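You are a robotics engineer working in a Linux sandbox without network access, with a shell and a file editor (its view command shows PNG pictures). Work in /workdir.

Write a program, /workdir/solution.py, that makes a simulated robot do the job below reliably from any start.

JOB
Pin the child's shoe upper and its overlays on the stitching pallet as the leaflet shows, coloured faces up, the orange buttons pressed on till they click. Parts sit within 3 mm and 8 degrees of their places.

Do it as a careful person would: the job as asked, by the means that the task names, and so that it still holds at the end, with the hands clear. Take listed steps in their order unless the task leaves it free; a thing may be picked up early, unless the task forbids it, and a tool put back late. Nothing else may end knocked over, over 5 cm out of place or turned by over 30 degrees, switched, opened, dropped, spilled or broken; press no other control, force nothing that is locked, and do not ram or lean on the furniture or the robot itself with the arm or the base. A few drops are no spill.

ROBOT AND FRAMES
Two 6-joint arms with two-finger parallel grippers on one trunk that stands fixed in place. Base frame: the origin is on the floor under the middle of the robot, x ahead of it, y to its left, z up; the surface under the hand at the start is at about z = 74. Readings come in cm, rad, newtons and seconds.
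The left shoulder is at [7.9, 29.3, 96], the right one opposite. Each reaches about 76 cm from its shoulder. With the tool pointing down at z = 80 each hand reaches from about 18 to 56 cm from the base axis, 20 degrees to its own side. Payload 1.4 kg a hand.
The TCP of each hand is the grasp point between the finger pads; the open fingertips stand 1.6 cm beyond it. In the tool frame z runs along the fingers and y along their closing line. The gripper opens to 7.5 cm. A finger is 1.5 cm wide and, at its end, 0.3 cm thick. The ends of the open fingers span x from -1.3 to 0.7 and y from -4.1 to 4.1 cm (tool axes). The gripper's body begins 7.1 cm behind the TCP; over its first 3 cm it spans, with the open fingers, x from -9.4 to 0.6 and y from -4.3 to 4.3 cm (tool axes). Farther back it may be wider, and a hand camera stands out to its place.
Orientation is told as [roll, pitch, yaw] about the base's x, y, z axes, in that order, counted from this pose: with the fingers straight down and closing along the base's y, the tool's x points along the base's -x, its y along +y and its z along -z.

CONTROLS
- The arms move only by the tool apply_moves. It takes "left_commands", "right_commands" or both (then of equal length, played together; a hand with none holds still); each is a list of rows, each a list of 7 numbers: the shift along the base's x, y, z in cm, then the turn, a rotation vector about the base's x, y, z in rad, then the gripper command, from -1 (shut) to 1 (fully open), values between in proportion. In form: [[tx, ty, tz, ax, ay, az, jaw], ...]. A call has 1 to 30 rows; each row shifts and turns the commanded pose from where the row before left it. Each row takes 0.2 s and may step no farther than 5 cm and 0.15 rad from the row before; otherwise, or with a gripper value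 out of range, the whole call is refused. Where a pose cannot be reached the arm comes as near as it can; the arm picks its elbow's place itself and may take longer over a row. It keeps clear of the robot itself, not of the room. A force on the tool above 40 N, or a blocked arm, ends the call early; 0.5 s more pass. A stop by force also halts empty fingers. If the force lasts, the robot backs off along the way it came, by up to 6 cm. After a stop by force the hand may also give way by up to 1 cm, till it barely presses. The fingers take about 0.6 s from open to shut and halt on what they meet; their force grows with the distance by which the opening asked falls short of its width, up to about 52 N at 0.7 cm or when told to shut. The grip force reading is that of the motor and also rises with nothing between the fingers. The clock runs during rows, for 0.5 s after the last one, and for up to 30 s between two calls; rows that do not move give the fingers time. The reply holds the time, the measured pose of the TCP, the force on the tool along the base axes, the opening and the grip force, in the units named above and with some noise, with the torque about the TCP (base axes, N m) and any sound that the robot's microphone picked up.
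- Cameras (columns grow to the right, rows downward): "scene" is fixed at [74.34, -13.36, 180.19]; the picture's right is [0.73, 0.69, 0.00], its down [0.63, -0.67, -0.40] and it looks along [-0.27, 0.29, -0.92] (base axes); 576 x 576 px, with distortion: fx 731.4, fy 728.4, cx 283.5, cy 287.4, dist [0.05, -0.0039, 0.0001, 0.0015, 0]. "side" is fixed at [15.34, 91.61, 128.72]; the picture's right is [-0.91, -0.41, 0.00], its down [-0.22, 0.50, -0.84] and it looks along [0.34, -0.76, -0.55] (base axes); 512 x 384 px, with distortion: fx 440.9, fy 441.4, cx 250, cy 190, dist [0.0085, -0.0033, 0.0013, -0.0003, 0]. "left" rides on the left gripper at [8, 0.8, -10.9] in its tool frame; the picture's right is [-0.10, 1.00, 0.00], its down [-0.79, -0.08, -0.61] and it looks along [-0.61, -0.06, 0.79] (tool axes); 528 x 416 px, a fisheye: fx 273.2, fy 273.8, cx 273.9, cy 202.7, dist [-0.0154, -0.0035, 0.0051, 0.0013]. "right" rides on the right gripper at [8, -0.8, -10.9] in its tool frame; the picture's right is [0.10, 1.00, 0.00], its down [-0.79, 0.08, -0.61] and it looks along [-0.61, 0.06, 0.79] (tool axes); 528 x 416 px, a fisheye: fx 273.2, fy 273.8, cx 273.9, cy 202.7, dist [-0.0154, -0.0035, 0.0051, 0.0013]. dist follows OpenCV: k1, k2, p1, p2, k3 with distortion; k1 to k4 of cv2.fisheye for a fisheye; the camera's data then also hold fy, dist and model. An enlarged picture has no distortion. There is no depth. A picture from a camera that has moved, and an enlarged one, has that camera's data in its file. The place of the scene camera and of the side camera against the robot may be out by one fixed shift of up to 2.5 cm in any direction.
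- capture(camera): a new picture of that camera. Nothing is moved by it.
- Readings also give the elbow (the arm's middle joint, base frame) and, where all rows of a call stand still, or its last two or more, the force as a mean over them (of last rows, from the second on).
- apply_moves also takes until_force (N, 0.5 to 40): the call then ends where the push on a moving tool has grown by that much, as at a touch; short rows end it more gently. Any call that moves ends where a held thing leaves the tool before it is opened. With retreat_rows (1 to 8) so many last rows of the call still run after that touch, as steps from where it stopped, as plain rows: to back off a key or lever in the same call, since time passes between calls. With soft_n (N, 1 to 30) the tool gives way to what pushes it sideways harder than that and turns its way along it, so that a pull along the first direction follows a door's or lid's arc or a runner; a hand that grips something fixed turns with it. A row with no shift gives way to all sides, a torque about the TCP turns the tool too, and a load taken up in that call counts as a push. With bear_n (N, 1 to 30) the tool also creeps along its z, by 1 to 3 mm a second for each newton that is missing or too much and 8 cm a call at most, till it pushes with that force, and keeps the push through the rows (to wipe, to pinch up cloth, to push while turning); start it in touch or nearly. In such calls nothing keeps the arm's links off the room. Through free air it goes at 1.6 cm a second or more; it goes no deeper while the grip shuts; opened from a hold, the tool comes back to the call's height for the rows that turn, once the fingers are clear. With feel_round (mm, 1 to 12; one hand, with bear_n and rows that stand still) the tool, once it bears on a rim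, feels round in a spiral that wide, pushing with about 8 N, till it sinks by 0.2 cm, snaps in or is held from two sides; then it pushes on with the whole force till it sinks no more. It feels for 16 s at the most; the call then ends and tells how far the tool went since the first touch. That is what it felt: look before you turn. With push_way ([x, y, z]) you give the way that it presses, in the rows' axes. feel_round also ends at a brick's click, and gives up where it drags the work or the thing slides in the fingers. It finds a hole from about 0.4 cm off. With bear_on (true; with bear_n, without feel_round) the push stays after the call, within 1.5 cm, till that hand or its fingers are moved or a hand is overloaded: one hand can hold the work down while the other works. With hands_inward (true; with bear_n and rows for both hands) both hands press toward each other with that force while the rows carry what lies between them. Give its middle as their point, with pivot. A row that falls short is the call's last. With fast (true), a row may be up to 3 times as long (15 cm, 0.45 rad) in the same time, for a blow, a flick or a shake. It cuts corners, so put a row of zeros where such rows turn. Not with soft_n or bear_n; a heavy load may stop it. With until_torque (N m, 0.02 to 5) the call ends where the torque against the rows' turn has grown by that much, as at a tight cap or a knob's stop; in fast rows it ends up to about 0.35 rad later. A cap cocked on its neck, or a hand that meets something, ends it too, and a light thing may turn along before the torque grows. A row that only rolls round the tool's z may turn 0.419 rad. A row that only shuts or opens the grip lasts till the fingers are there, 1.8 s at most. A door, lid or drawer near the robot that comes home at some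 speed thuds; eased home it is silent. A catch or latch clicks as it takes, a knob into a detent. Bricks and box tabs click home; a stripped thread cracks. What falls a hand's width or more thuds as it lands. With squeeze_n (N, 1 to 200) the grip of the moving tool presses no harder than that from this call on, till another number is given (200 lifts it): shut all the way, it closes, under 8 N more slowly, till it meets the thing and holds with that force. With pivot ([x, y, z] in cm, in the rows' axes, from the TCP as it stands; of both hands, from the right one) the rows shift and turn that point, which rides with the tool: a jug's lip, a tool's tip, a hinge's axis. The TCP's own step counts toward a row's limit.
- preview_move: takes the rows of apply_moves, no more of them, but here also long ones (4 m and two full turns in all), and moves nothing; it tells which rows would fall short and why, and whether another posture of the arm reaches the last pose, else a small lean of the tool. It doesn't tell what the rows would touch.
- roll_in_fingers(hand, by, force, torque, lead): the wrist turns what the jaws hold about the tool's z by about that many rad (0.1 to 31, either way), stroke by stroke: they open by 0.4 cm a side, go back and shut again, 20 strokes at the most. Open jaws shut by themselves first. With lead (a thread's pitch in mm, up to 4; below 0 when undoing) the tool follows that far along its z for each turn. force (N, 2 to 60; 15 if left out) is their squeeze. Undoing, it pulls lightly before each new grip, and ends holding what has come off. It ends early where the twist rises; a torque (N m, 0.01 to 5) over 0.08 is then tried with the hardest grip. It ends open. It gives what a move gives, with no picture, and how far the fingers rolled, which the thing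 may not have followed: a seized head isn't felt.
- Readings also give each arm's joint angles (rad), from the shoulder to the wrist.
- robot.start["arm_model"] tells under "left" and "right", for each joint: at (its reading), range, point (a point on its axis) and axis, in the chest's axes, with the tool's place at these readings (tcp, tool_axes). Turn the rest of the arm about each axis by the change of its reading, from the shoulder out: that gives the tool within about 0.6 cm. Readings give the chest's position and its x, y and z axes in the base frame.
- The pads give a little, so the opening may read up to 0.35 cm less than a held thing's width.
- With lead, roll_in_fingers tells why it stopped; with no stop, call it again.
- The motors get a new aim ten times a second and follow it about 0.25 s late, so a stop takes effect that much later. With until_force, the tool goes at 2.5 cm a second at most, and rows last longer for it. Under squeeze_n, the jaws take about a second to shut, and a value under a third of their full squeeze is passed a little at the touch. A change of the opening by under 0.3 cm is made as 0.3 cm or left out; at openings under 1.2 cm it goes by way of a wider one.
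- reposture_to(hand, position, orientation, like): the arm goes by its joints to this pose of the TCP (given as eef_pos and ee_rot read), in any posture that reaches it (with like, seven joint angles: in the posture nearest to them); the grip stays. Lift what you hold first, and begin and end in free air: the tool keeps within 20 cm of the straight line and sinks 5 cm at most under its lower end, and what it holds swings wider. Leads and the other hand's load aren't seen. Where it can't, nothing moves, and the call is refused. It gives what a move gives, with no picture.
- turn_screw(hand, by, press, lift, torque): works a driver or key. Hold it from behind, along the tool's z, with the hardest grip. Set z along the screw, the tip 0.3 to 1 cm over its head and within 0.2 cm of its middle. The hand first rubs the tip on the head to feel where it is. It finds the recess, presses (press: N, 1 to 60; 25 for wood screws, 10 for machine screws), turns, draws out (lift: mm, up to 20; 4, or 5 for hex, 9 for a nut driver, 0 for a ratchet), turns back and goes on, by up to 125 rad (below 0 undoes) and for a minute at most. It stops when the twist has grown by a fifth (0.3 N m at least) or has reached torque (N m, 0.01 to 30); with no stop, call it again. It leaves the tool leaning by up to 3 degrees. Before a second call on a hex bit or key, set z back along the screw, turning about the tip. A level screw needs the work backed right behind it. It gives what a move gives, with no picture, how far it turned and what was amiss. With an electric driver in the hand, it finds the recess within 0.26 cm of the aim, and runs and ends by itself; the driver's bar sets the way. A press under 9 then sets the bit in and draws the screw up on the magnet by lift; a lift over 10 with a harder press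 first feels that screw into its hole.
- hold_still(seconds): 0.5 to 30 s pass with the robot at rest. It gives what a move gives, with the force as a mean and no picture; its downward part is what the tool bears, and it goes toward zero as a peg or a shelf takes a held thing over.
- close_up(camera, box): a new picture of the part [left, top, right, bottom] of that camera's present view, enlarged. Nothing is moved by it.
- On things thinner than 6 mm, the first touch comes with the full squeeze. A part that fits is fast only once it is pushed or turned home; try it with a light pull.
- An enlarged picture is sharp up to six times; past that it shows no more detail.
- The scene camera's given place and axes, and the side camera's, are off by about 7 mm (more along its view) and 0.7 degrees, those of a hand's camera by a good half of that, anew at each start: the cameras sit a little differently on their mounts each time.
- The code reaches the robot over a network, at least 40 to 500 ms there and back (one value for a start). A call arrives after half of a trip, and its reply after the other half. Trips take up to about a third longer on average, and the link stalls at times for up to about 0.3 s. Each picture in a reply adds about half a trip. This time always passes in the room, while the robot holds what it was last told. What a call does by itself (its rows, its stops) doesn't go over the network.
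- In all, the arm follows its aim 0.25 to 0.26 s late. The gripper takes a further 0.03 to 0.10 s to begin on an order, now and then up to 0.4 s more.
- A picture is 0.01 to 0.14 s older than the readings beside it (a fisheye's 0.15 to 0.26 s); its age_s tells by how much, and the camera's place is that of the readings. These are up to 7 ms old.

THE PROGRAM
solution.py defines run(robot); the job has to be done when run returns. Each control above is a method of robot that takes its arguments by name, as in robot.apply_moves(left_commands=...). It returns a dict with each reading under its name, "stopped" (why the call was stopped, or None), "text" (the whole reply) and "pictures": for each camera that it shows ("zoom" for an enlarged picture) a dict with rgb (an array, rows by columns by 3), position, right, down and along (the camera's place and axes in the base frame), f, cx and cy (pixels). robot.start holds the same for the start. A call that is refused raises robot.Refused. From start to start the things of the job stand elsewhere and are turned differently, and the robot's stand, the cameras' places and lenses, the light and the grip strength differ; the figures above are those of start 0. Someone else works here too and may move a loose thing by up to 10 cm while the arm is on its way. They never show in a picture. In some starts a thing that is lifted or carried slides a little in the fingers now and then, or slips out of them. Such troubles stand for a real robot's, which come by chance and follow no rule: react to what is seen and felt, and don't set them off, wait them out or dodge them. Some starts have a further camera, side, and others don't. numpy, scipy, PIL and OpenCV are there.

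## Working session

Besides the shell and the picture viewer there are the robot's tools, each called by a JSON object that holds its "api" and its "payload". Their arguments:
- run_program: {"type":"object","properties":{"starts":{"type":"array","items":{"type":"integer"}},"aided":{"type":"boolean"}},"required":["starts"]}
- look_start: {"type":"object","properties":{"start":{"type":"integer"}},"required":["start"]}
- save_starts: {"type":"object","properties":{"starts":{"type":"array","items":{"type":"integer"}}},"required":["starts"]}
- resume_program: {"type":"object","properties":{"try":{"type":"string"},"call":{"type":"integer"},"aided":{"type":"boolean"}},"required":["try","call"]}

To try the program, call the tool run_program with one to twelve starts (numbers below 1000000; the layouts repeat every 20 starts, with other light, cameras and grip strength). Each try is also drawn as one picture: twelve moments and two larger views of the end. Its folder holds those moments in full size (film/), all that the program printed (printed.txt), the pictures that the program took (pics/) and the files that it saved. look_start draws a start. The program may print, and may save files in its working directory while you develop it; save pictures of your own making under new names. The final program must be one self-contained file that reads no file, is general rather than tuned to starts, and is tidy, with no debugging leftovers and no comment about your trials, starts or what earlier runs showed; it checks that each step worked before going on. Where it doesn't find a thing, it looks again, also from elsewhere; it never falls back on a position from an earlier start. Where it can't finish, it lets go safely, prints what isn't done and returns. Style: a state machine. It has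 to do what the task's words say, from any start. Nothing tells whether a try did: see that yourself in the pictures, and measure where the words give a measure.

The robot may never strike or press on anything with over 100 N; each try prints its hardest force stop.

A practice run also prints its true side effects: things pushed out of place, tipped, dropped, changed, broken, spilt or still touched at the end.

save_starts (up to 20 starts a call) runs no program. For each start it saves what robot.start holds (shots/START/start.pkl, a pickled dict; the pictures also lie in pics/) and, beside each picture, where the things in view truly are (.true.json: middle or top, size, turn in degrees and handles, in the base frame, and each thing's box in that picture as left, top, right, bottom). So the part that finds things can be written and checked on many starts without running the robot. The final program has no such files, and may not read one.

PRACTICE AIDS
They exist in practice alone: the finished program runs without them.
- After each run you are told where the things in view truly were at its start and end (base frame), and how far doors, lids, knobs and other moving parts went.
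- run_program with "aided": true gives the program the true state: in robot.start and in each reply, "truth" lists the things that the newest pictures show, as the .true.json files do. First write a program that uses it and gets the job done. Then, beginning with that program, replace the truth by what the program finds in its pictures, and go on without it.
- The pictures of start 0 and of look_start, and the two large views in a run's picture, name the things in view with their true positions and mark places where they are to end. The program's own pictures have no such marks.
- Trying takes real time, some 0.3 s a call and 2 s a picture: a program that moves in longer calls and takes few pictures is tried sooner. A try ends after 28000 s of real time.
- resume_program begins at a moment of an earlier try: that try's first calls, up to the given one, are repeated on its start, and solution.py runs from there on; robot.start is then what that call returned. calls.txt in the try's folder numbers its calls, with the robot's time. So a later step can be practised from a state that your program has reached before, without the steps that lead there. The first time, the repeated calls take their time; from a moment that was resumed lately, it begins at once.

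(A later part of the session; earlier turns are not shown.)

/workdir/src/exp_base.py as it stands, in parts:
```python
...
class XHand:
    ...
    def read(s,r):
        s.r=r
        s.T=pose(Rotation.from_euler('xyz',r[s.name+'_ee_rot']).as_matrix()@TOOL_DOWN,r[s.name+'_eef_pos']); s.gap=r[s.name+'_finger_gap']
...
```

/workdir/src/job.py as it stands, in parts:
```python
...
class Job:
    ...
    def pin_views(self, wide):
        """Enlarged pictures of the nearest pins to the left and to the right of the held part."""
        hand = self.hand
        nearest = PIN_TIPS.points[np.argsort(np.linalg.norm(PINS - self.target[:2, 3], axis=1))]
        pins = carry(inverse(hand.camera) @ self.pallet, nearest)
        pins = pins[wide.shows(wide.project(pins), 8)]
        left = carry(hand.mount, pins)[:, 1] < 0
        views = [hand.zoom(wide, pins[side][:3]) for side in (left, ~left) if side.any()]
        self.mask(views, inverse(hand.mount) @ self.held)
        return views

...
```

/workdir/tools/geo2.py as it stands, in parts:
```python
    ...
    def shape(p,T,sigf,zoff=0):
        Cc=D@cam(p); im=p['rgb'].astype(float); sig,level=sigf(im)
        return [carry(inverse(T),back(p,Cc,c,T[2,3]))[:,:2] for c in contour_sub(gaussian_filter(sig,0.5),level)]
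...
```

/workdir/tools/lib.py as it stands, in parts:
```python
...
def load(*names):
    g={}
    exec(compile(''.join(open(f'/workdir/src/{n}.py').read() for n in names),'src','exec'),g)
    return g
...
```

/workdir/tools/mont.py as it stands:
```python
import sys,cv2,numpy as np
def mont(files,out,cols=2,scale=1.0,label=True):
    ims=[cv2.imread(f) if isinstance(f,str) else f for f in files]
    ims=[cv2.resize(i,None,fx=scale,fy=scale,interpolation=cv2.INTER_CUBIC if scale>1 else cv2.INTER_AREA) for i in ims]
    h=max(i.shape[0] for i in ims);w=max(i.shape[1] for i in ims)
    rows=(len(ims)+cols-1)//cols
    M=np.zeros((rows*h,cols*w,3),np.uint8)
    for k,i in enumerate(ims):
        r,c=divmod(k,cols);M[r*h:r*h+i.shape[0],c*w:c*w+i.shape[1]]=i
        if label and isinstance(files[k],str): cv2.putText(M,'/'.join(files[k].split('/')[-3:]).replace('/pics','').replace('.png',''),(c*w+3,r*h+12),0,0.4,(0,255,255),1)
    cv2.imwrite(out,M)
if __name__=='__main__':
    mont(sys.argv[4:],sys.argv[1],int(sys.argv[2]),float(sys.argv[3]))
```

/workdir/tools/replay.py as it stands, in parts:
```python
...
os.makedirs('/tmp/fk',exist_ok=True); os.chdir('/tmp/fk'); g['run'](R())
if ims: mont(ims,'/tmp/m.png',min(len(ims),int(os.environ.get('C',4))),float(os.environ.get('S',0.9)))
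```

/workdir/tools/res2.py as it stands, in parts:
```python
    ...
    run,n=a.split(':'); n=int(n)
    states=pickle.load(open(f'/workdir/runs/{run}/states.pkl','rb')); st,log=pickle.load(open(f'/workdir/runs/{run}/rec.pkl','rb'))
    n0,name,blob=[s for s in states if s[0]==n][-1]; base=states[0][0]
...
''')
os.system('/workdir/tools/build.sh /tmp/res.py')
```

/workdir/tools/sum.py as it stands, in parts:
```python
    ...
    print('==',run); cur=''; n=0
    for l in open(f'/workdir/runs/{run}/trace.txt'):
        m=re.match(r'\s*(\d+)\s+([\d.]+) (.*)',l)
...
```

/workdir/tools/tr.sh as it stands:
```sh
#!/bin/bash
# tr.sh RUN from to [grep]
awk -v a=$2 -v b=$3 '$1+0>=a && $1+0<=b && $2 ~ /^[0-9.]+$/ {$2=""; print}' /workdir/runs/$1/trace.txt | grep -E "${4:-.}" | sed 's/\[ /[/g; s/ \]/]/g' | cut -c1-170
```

```bash
cd /workdir; cat > tools/pics2.py <<'EOF'
# pics2.py COLS SCALE RUN:call,call ...
import sys,pickle,cv2
sys.path.insert(0,'/workdir/tools')
from mont import mont
ims=[]
for a in sys.argv[3:]:
    run,calls=a.split(':')
    st,log=pickle.load(open(f'/workdir/runs/{run}/rec.pkl','rb')); base=int(open(f'/workdir/runs/{run}/trace.txt').read().split()[0])
    for i in map(int,calls.split(',')):
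        while not log[i-base-1][2].get('pictures'): i+=1
        im=cv2.imdecode(list(log[i-base-1][2]['pictures'].values())[0]['rgb'],1); im=im[:416] if im.shape[:2]==(416,528) else cv2.resize(im,(int(im.shape[1]*416/im.shape[0]),416))[:,:528]
        cv2.putText(im,run[-3:]+':'+str(i),(4,18),0,.6,(0,255,255),2); ims.append(im)
mont(ims,'/tmp/m.png',int(sys.argv[1]),float(sys.argv[2]))
EOF
tools/tr.sh 028_start265 245 330 "spot|move |at grip|gap|part|off" | head -30; echo; tools/tr.sh 028_start274 296 392 "spot|move |at grip|gap|part|off|miss|SHORT|STOP|seat" | head -36; echo; tools/tr.sh 028_start270 228 285 "spot|move |rivals" | grep -v " 0\.[1-4][0-9]$" | tail -12;  tools/tr.sh 028_start276 618 637 "spot|move |button|part"
```

```text
249  spot eyestay [44.96 17.2 76.99] 152 tilt 40 0.97
249  move eyestay left lean 10 width 1.8 cost 4.6 [44.92 17.55] -> [44.15 21.18] True
253  spot eyestay [45.17 18.42 76.43] 153 tilt 42 0.98
255  part [45.17 18.41 76.44] tilt [-17.7 -33.6] moved [0.01 -0.01 0.01] [(216, 220), (60, 60)]
255  move eyestay left lean 10 width 1.8 cost 19.5 [44.85 18.14] -> [44.15 21.18] True
259  spot eyestay [44.97 18.48 76.4] 153 tilt 42 0.96
261  part [44.97 18.48 76.39] tilt [-15.7 -34.8] moved [0.01 -0. -0.02] [(209, 220), (60, 60)]
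267  part [44.91 18.19 76.29] tilt [-17.4 -36.4] moved [0.01 0.02 0.09] [(194, 220), (60, 60)]
267  off [-0.03 0.05 0.71] [0.05 0.06 -0.08]
271  at grip [-0.02 0.05 0.65] [-2.3, 0.1, 4.5]
278  part [44.92 18.22 76.32] tilt [-17.2 -36.7] moved [0.01 0.03 0.03] [(172, 192), (60, 60)]
278  off [-0.07 -0.13 1.35] [0. 0.01 -0.01]
282  at grip [-0.02 -0.05 0.73] [-3.9, 0.8, 6.8]
289  part [44.98 18.19 76.36] tilt [-17.6 -37.3] moved [0.06 -0.03 0.05] [(177, 195), (60, 60)]
289  off [-0.06 -0.01 1.11] [0.01 0.02 -0.02]
293  at grip [0.15 0.18 0.71] [-2.4, -0.1, 4.7]
300  part [45.01 18.21 76.35] tilt [-17.7 -37.5] moved [0.03 0.02 -0.01] [(151, 173), (60, 60)]
300  off [0.09 0.1 1.23] [0. 0.01 -0.01]
305  at grip [0.09 0.22 0.75] [-3.8, 0.4, 6.2]
311  part [45.02 18.22 76.37] tilt [-18.2 -37.9] moved [0.01 0. 0.02] [(156, 181), (60, 60)]
311  off [0.02 -0.07 1.27] [-0.01 0.03 -0.02]
315  at grip [0.15 0.04 0.72] [-3.3, 1.0, 5.5]
319  gap 0.0 width 1.8
328  spot eyestay [45.05 18.01 76.34] 139 tilt 45 0.96
328  move eyestay left lean 0 width 1.8 cost 25.8 [45.05 18.01] -> [25.41 10.48] False

301  part [41.29 -8.95 78.38] tilt [0.7 1.5] moved [0. -0. -0.] [(114, 116), (120, 120)]
305  part [53.2 11.12 78.92] tilt [-0.3 0.6] moved [-0.02 -0. 0.01] [(116, 117), (115, 120)]
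305  miss [-0.07 0.3] mean [-0.03 0.31] z 3.46 3.5
306  SHORT []
306  STOPPED stopped in row 6 (left hand): the held thing left the tool; the commanded pose is now the measured one
314  spot eyestay [53.28 10.6 76.31] 4 tilt 53 0.99
314  move eyestay right lean 10 width 1.8 cost 24.8 [53.28 10.6] -> [29.09 -2.48] False
319  spot eyestay [53.31 10.34 76.46] 5 tilt 52 0.97
321  part [53.32 10.33 76.47] tilt [2.9 -45.3] moved [0.01 -0. 0.01] [(164, 169), (91, 91)]
321  seat [0.34 0.26 0.7] 0.45 0.71
321  move eyestay right lean 36 width 1.8 cost 23.2 [53.38 10.65] -> [53.1 11.22] True
325  spot eyestay [53.41 10.8 76.19] 4 tilt 53 0.94
327  part [53.43 10.8 76.19] tilt [3.3 -45.3] moved [0.01 -0. 0.] [(205, 220), (119, 120)]
327  seat [0.34 0.25 0.7] 0.43 0.70
332  part [53.38 10.65 76.22] tilt [3.4 -45.2] moved [0.01 -0.01 -0.03] [(162, 171), (118, 120)]
332  off [-0.25 0.06 0.98] [0.01 -0.02 0.01]
336  part [53.34 10.66 76.23] tilt [3.5 -45.2] moved [-0.03 0.01 0.02] [(170, 181), (117, 120)]
336  off [0.18 -0.06 1.16] [-0.01 0. -0.]
341  at grip [0.27 0.12 0.79] [-3.7, -4.0, 6.5]
348  part [53.29 10.64 76.19] tilt [3.2 -42.9] moved [-0.06 -0.03 -0.04] [(169, 180), (117, 119)]
348  off [0.18 -0.02 1.33] [0. -0.08 0.07]
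353  at grip [0.36 0.3 0.84] [-2.9, -3.1, 4.7]
361  part [53.35 10.72 76.21] tilt [3.4 -44.9] moved [0.06 0.08 0.02] [(172, 182), (118, 120)]
361  off [-0.09 -0.1 1.13] [-0.01 0.07 -0.06]
367  at grip [0.09 0.1 0.73] [-2.5, -1.2, 5.2]
374  part [53.31 10.65 76.22] tilt [3.4 -43.8] moved [-0.03 -0.07 0.] [(163, 176), (117, 120)]
374  off [0.08 -0. 1.07] [0. -0.04 0.03]
378  at grip [0.26 0.24 0.82] [-2.3, -2.8, 3.9]
390  spot eyestay [53.36 10.62 76.21] 4 tilt 52 0.99
390  move eyestay right lean 10 width 1.8 cost 24.8 [53.36 10.62] -> [29.09 -2.48] False

252  rivals [0.25 0.25 0.26 0.28 0.29 0.26 0.27]
253  rivals [0.26 0.28 0.28 0.27 0.27 0.29 0.29]
254  rivals [0.15 0.15 0.15 0.19 0.13 0.2 0.16]
266  rivals [0.17 0.14 0.21 0.19 0.15 0.19 0.2]
267  rivals [0.13 0.13 0.15 0.17 0.15 0.16 0.23]
271  rivals [0.19 0.19 0.2 0.22 0.27 0.23 0.21]
275  rivals [0.41 0.43 0.93 0.88 0.92 0.89 0.89]
275  spot eyestay [53.19 1.82 74.33] 152 tilt 49 0.93
275  move eyestay left lean 20 width 1.8 cost 20.7 [53.19 1.82] -> [51.18 11.72] True
281  rivals [0.36 0.35 0.37 0.36 0.35 0.37 0.37]
282  rivals [0.3 0.1 0.3 0.3 0.3 0.38 0.35]
283  rivals [0.17 0.07 0.14 0.13 0.14 0.42 0.18]
621  button 0.55 blue -0.02 axis [0. -0. 1.]
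621  spot button [58.68 14.76 75.22] -0 tilt 0 0.55
622  button 0.59 blue 0.00 axis [-0.26 0.96 0.14]
622  spot button [58.47 9.57 75.09] 15 tilt 0 0.54
623  button 0.72 blue -0.78 axis [-0.2 0. 0.98]
623  spot button [54.83 8.15 76.57] 13 tilt 12 0.84
623  move button left lean 36 width 2.0 cost 7.8 [54.95 8.12] -> [56.33 4.63] True
627  button 0.77 blue -0.78 axis [0.87 -0.47 0.13]
627  spot button [54.38 8.75 76.12] -119 tilt 98 0.87
627  move button left lean 40 width 2.0 cost 3.3 [54.38 8.75] -> [36.34 27.22] False
632  button 0.77 blue -0.79 axis [0.03 -0.2 0.98]
632  spot button [54.85 8.27 76.96] 15 tilt 12 0.89
632  move button left lean 36 width 2.0 cost 8.1 [54.85 8.27] -> [56.33 4.63] True
636  button 0.81 blue -0.84 axis [-0.71 0.7 -0.02]
636  spot button [54.29 9.06 76.35] -134 tilt 91 0.88
636  move button left lean 40 width 2.0 cost 3.4 [54.29 9.06] -> [36.37 27.27] False
```

```bash
cd /workdir; python3 tools/pics2.py 4 0.75 028_start265:249,253,267,278 028_start274:314,319,332,348 028_start270:231,275,280,281 028_start276:623,627,632,636 028_start263:229,230 028_start277:178,185
```

```text
(no output)
```

View /tmp/m.png

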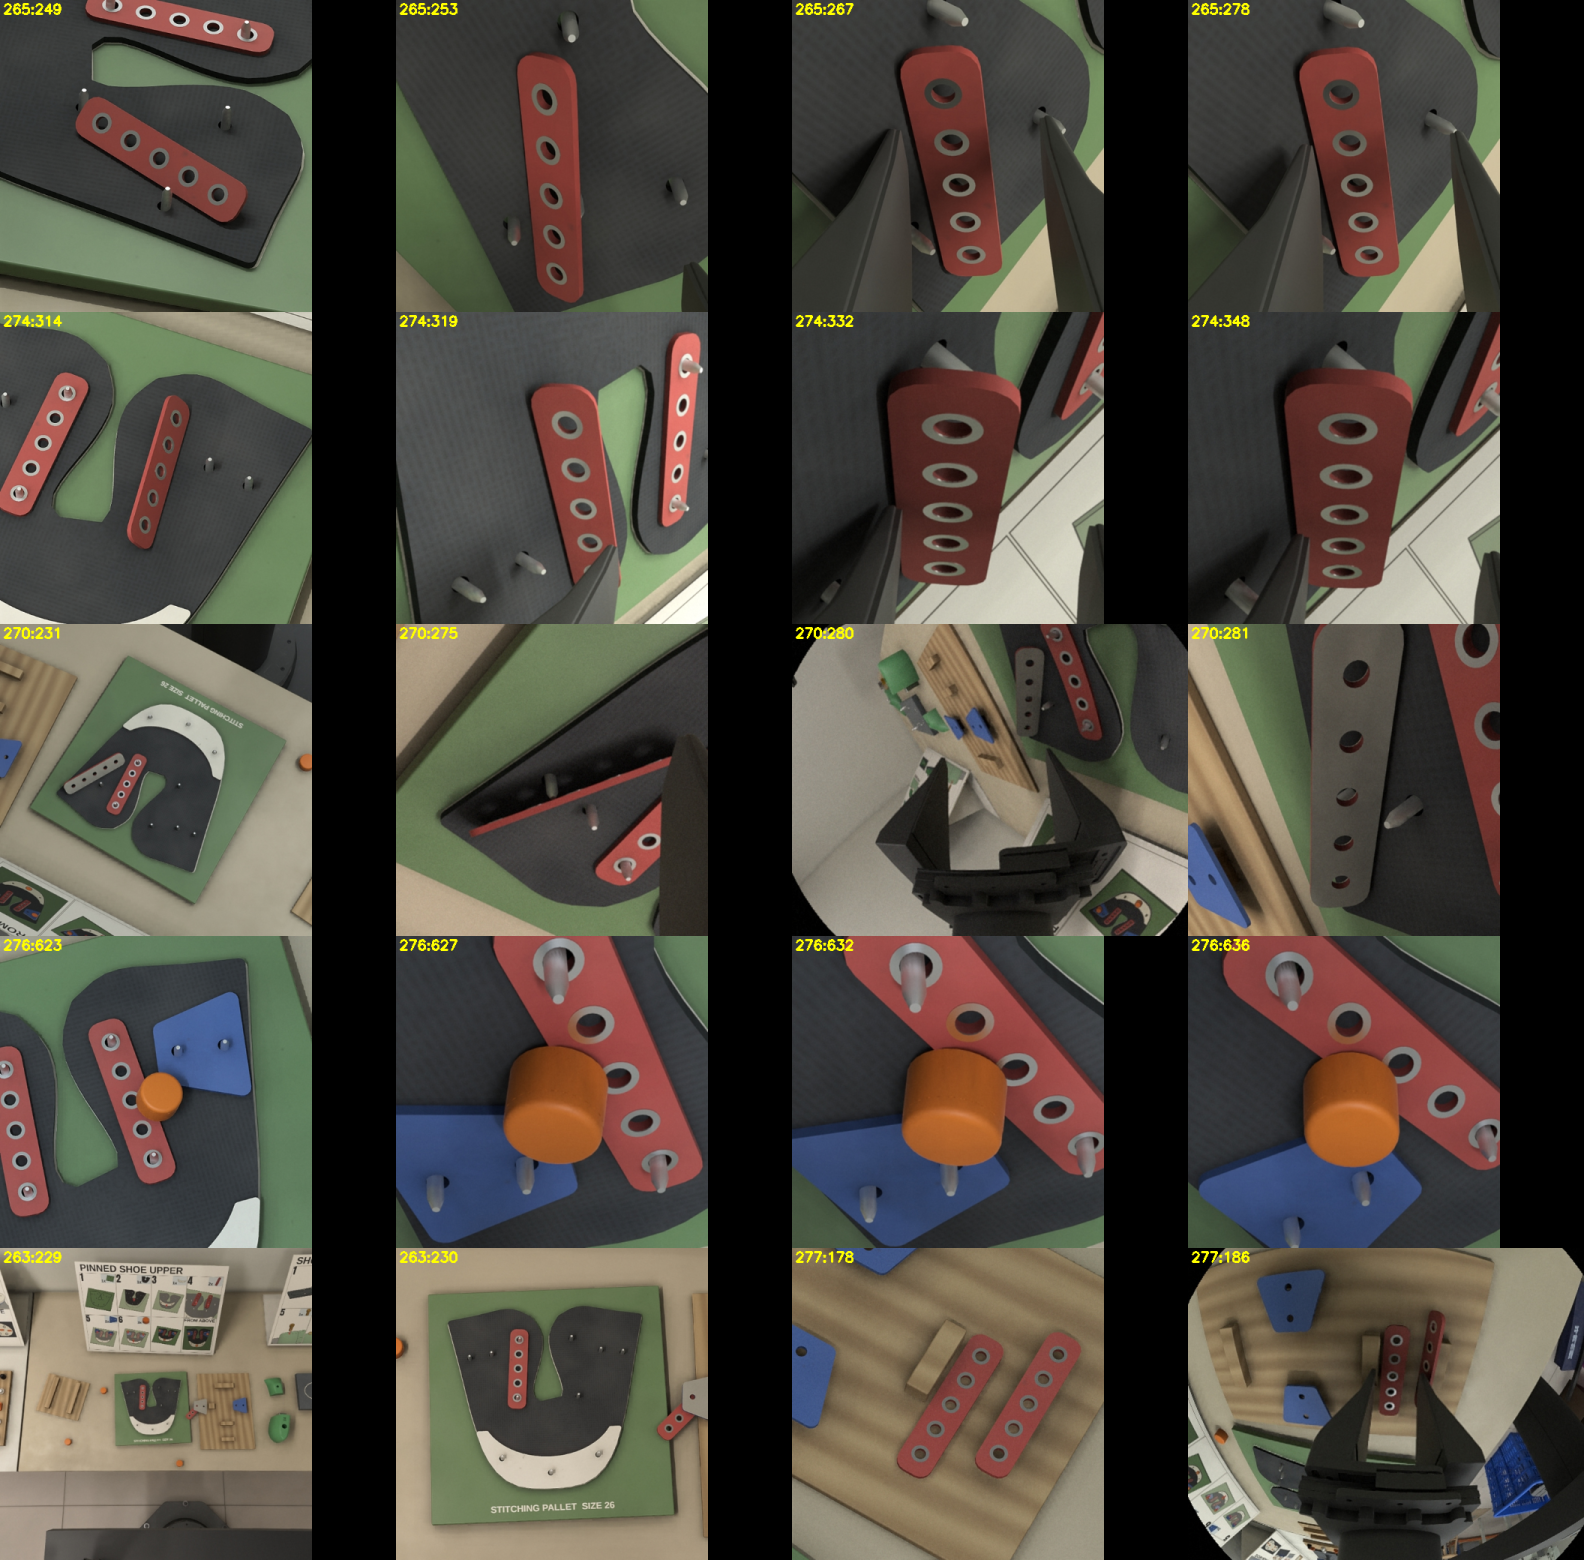

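```bash
cd /workdir; ls runs | sed 's/_.*//' | uniq -c | tr '\n' ';'; echo; grep -c "left the tool" runs/*/printed.txt | grep -v ":0"; grep -h "left the tool" runs/*/printed.txt | cut -c1-50; for r in $(grep -l "left the tool" runs/*/trace.txt); do n=$(grep -m1 "left the tool" $r | awk '{print $1}'); echo $r; awk -v n=$n '$1+0<=n' $r | grep -E " move " | tail -1 | cut -c1-120; done
```

```text
      1 002;      1 003;      2 004;      1 005;      6 006;      2 007;      1 008;      6 009;      1 010;      8 011;      8 012;     12 013;      3 014;     12 015;     12 016;      1 017;     12 018;     12 019;      2 020;      1 021;      1 022;      6 023;      1 024;      1 025;      1 026;      1 027;     12 028;
runs/009_start1/printed.txt:2
runs/009_start6/printed.txt:1
runs/009_start9/printed.txt:1
runs/011_start112/printed.txt:6
runs/012_start112/printed.txt:2
runs/013_start114/printed.txt:1
runs/013_start119/printed.txt:1
runs/015_start143/printed.txt:1
runs/015_start157/printed.txt:1
runs/018_start217/printed.txt:1
runs/018_start234/printed.txt:1
runs/019_start247/printed.txt:1
runs/019_start251/printed.txt:2
runs/023_start301/printed.txt:1
runs/023_start311/printed.txt:1
runs/023_start316/printed.txt:1
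runs/026_start313/printed.txt:1
runs/028_start274/printed.txt:1
align was stopped: stopped in row 5 (left hand): t
align was stopped: stopped in row 4 (left hand): t
align was stopped: stopped in row 6 (right hand): 
lay was stopped: stopped in row 5 (right hand): th
pinch was stopped: stopped in row 5 (left hand): t
pinch was stopped: stopped in row 5 (left hand): t
pinch was stopped: stopped in row 4 (left hand): t
pinch was stopped: stopped in row 5 (left hand): t
pinch was stopped: stopped in row 5 (left hand): t
pinch was stopped: stopped in row 4 (left hand): t
lift was stopped: stopped in row 4 (left hand): th
lift was stopped: stopped in row 4 (left hand): th
bring was stopped: stopped in row 9 (right hand): 
bring was stopped: stopped in row 8 (left hand): t
align was stopped: stopped in row 7 (left hand): t
lay was stopped: stopped in row 8 (right hand): th
lay was stopped: stopped in row 9 (right hand): th
bring was stopped: stopped in row 11 (right hand):
bring was stopped: stopped in row 6 (left hand): t
bring was stopped: stopped in row 6 (left hand): t
bring was stopped: stopped in row 11 (left hand): 
bring was stopped: stopped in row 7 (left hand): t
lift was stopped: stopped in row 4 (left hand): th
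pinch was stopped: stopped in row 1 (right hand): 
bring was stopped: stopped in row 7 (right hand): 
align was stopped: stopped in row 6 (left hand): t
runs/009_start1/trace.txt
579 753.7  move button left lean 20 width 2.0 cost 3.0 [39.46 -3.16] -> [59.34 15.42] True
runs/009_start6/trace.txt
149 162.4  move toe cap right lean 20 width 3.17 cost 2.8 [ 55.48 -13.82] -> [38.78  9.68] True
runs/009_start9/trace.txt
654 759.6  move button right lean 20 width 2.0 cost 2.1 [45.5  -4.23] -> [45.66 -4.1 ] True
runs/011_start112/trace.txt
227 313.9  move toe cap left lean 20 width 2.65 cost 9.3 [39.57  0.99] -> [61.43 15.2 ] True
runs/012_start112/trace.txt
170 252.9  move toe cap left lean 28 width 2.65 cost 7.9 [36.75  1.77] -> [61.44 15.2 ] True
runs/013_start114/trace.txt
398 576.9  move side panel right lean 36 width 4.2 cost 8.6 [ 47.46 -15.05] -> [54.51  5.64] True
runs/013_start119/trace.txt
493 729.3  move side panel left lean 28 width 4.2 cost 3.8 [38.96  2.6 ] -> [60.19 10.22] True
runs/015_start143/trace.txt
366 507.5  move side panel left lean 28 width 4.2 cost 4.2 [35.68 10.06] -> [57.79  8.26] True
runs/015_start157/trace.txt
615 864.0  move button right lean 52 width 2.0 cost 52.6 [67.77 -1.41] -> [35.5  9. ] False
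runs/018_start217/trace.txt
695 1251.4  move button right lean 54 width 2.0 cost 58.5 [70.    0.09] -> [37. 12.] False
runs/018_start234/trace.txt
374 591.6  move side panel right lean 36 width 4.2 cost 9.1 [ 46.67 -14.51] -> [53.6   6.43] True
runs/023_start301/trace.txt
 50 101.8  move vamp left lean 28 width 6.76 cost 3.1 [52.81 18.5 ] -> [52.24  6.02] True
runs/023_start311/trace.txt
403 573.3  move eyestay left lean 10 width 1.8 cost 17.9 [53.04 27.22] -> [61.58 20.5 ] True
runs/023_start316/trace.txt
138 232.3  move toe cap right lean 36 width 3.17 cost 23.8 [54.42 -5.92] -> [35.55 -0.94] False
runs/026_start313/trace.txt
188 308.1  move toe cap right lean 36 width 1.9 cost 15.7 [ 61.44 -19.14] -> [44.47  0.23] True
runs/028_start274/trace.txt
279 485.0  move eyestay left lean 28 width 1.8 cost 3.5 [41.94 -9.03] -> [53.08 11.2 ] True
```

```bash
cd /workdir; tools/tr.sh 028_start261 330 450 "spot side|move |at grip|gap|overh|STOP| lift|let_go" | head -24; tools/tr.sh 028_start260 366 388 | head -20; tools/tr.sh 028_start276 195 232 "move |at grip|gap|overh|part|let_go"; tools/tr.sh 028_start266 580 660 "spot button|move " | grep -v " 0\.[1-5][0-9]$"
```

```text
335  let_go
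345  spot side panel [36.9 7.03 72.18] 14 tilt 2 0.91
346  spot side panel [57.13 -4.14 73.43] 174 tilt 11 0.84
346  move side panel left lean 28 width 4.2 cost 3.5 [37.47 7.02] -> [57.46 12.63] True
350  spot side panel [36.77 6.48 73.99] 15 tilt 2 0.96
357  at grip [-0.11 0.02 0.04] [-1.4, 0.5, 1.5]
358  gap 4.09 width 4.2
360  overhang 0.15
360  lift
394  spot side panel [57.13 -4.14 73.44] 174 tilt 11 0.85
394  move side panel left lean 36 width 4.2 cost 17.1 [57.19 -4.05] -> [57.98 -0.5] True
399  spot side panel [57.36 -4.49 75.91] 176 tilt 7 0.91
418  at grip [-0.02 0.01 0.26] [0.7, 0.3, 0.1]
419  gap 4.55 width 4.2
421  overhang 0.26
421  lift
428  let_go
438  spot side panel [56.53 -5.07 74.17] 171 tilt 2 0.81
438  move side panel right lean 36 width 4.2 cost 9.2 [56.55 -5.05] -> [55.94 -0.54] True
443  spot side panel [57.22 -5.39 75.31] 171 tilt 9 0.86
445  move side panel right lean 36 width 4.2 cost 8.9 [56.7 -4.92] -> [55.95 -0.53] True
449  spot side panel [56.69 -4.9 75.38] 171 tilt 9 0.82
366  button 0.98 blue -0.43 axis [-0.01 -0.01 1.]
366  spot button [37.12 49.88 75.66] 15 tilt 1 0.98
366  away 1.5 False
367  button 0.88 blue -0.63 axis [-0. -0. 1.]
367  spot button [34.71 1.1 75.52] 15 tilt 0 0.88
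367  away 1.5 False
368  button 0.85 blue -0.61 axis [-0.01 -0.01 1.]
368  spot button [33.53 6.77 75.42] 15 tilt 1 0.85
368  away 1.5 False
368  plan
368  move button left lean 10 width 2.0 cost 1.5 [34.71 1.1] -> [39.88 23.55] True
368  reach
373  button 0.92 blue -0.83 axis [0.02 0.03 1.]
373  spot button [33.96 0.67 75.19] 15 tilt 2 0.92
373  straddle
377  rivals [0. 0. 0. 0. 0. 0. 0.]
377  part [33.96 0.67 75.19] tilt [-0. 0.] moved [0. 0. 0.] [(0, 168)]
377  let_go
379  survey
384  scene pallet [47.07 23.59 74.4] 0.95
195  move eyestay left lean 36 width 1.8 cost 8.3 [45.07 -12.07] -> [54.94 9.39] True
207  part [44.79 -12.45 76.26] tilt [-1. 0.1] moved [-0.13 -0.12 0.04] [(219, 220), (117, 120)]
212  part [44.87 -12.37 76.26] tilt [-0.9 0.] moved [0.09 0.09 -0.] [(218, 220), (119, 120)]
216  at grip [-0.01 -0.19 0.09] [-2.2, 0.8, 0.2]
217  gap 1.69 width 1.8
219  part [44.85 -12.6 76.39] tilt [-15.2 -1.] moved [-0.05 -0.13 0.46] [(101, 102), (116, 120)]
219  overhang 0.70
219  let_go
229  move eyestay left lean 36 width 1.8 cost 8.8 [45.34 -12.12] -> [54.94 9.39] True
581  spot button [74.25 11.83 74.37] 91 tilt 97 0.64
582  spot button [55.93 5.08 75.81] 15 tilt 1 0.92
582  move button left lean 20 width 2.0 cost 2.8 [55.93 5.08] -> [50.19 3.24] True
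586  spot button [56.22 5.61 75.68] -106 tilt 88 0.71
586  move button left lean 40 width 2.0 cost 3.2 [56.22 5.61] -> [28.56 17.22] False
591  spot button [56.39 5.57 77.01] 15 tilt 1 0.64
593  spot button [56.37 5.54 77.02] -0 tilt 0 0.68
600  spot button [74.26 11.81 74.11] 91 tilt 96 0.60
601  spot button [45.85 13.77 74.29] 1 tilt 20 0.60
602  spot button [51.48 13.54 74.37] -1 tilt 20 0.60
610  spot button [52.15 14.52 75.91] -1 tilt 48 0.66
611  spot button [46.19 15.36 76.72] -0 tilt 50 0.69
612  spot button [48.09 16.75 79.07] -0 tilt 56 0.76
613  spot button [47.25 15.98 77.83] -0 tilt 53 0.70
617  spot button [46.88 14.58 75.8] 16 tilt 18 0.67
618  spot button [45.71 15.43 77.09] 16 tilt 16 0.63
623  spot button [46.86 13.75 74.01] 16 tilt 29 0.67
625  spot button [52.85 7.79 73.09] 12 tilt 72 0.65
626  spot button [47.11 7.43 73.7] 16 tilt 37 0.62
630  spot button [41.73 14.49 79.93] -0 tilt 69 0.68
631  spot button [43.33 9.13 78.88] 14 tilt 52 0.70
633  spot button [44.94 7.89 77.08] 1 tilt 52 0.62
652  move button right lean 40 width 2.0 cost 3.4 [55.51 3.76] -> [30.08 -14.28] False
657  spot button [55.87 5. 76.44] 15 tilt 2 0.80
657  move button left lean 20 width 2.0 cost 2.9 [55.87 5.] -> [50.3 3.28] True
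```

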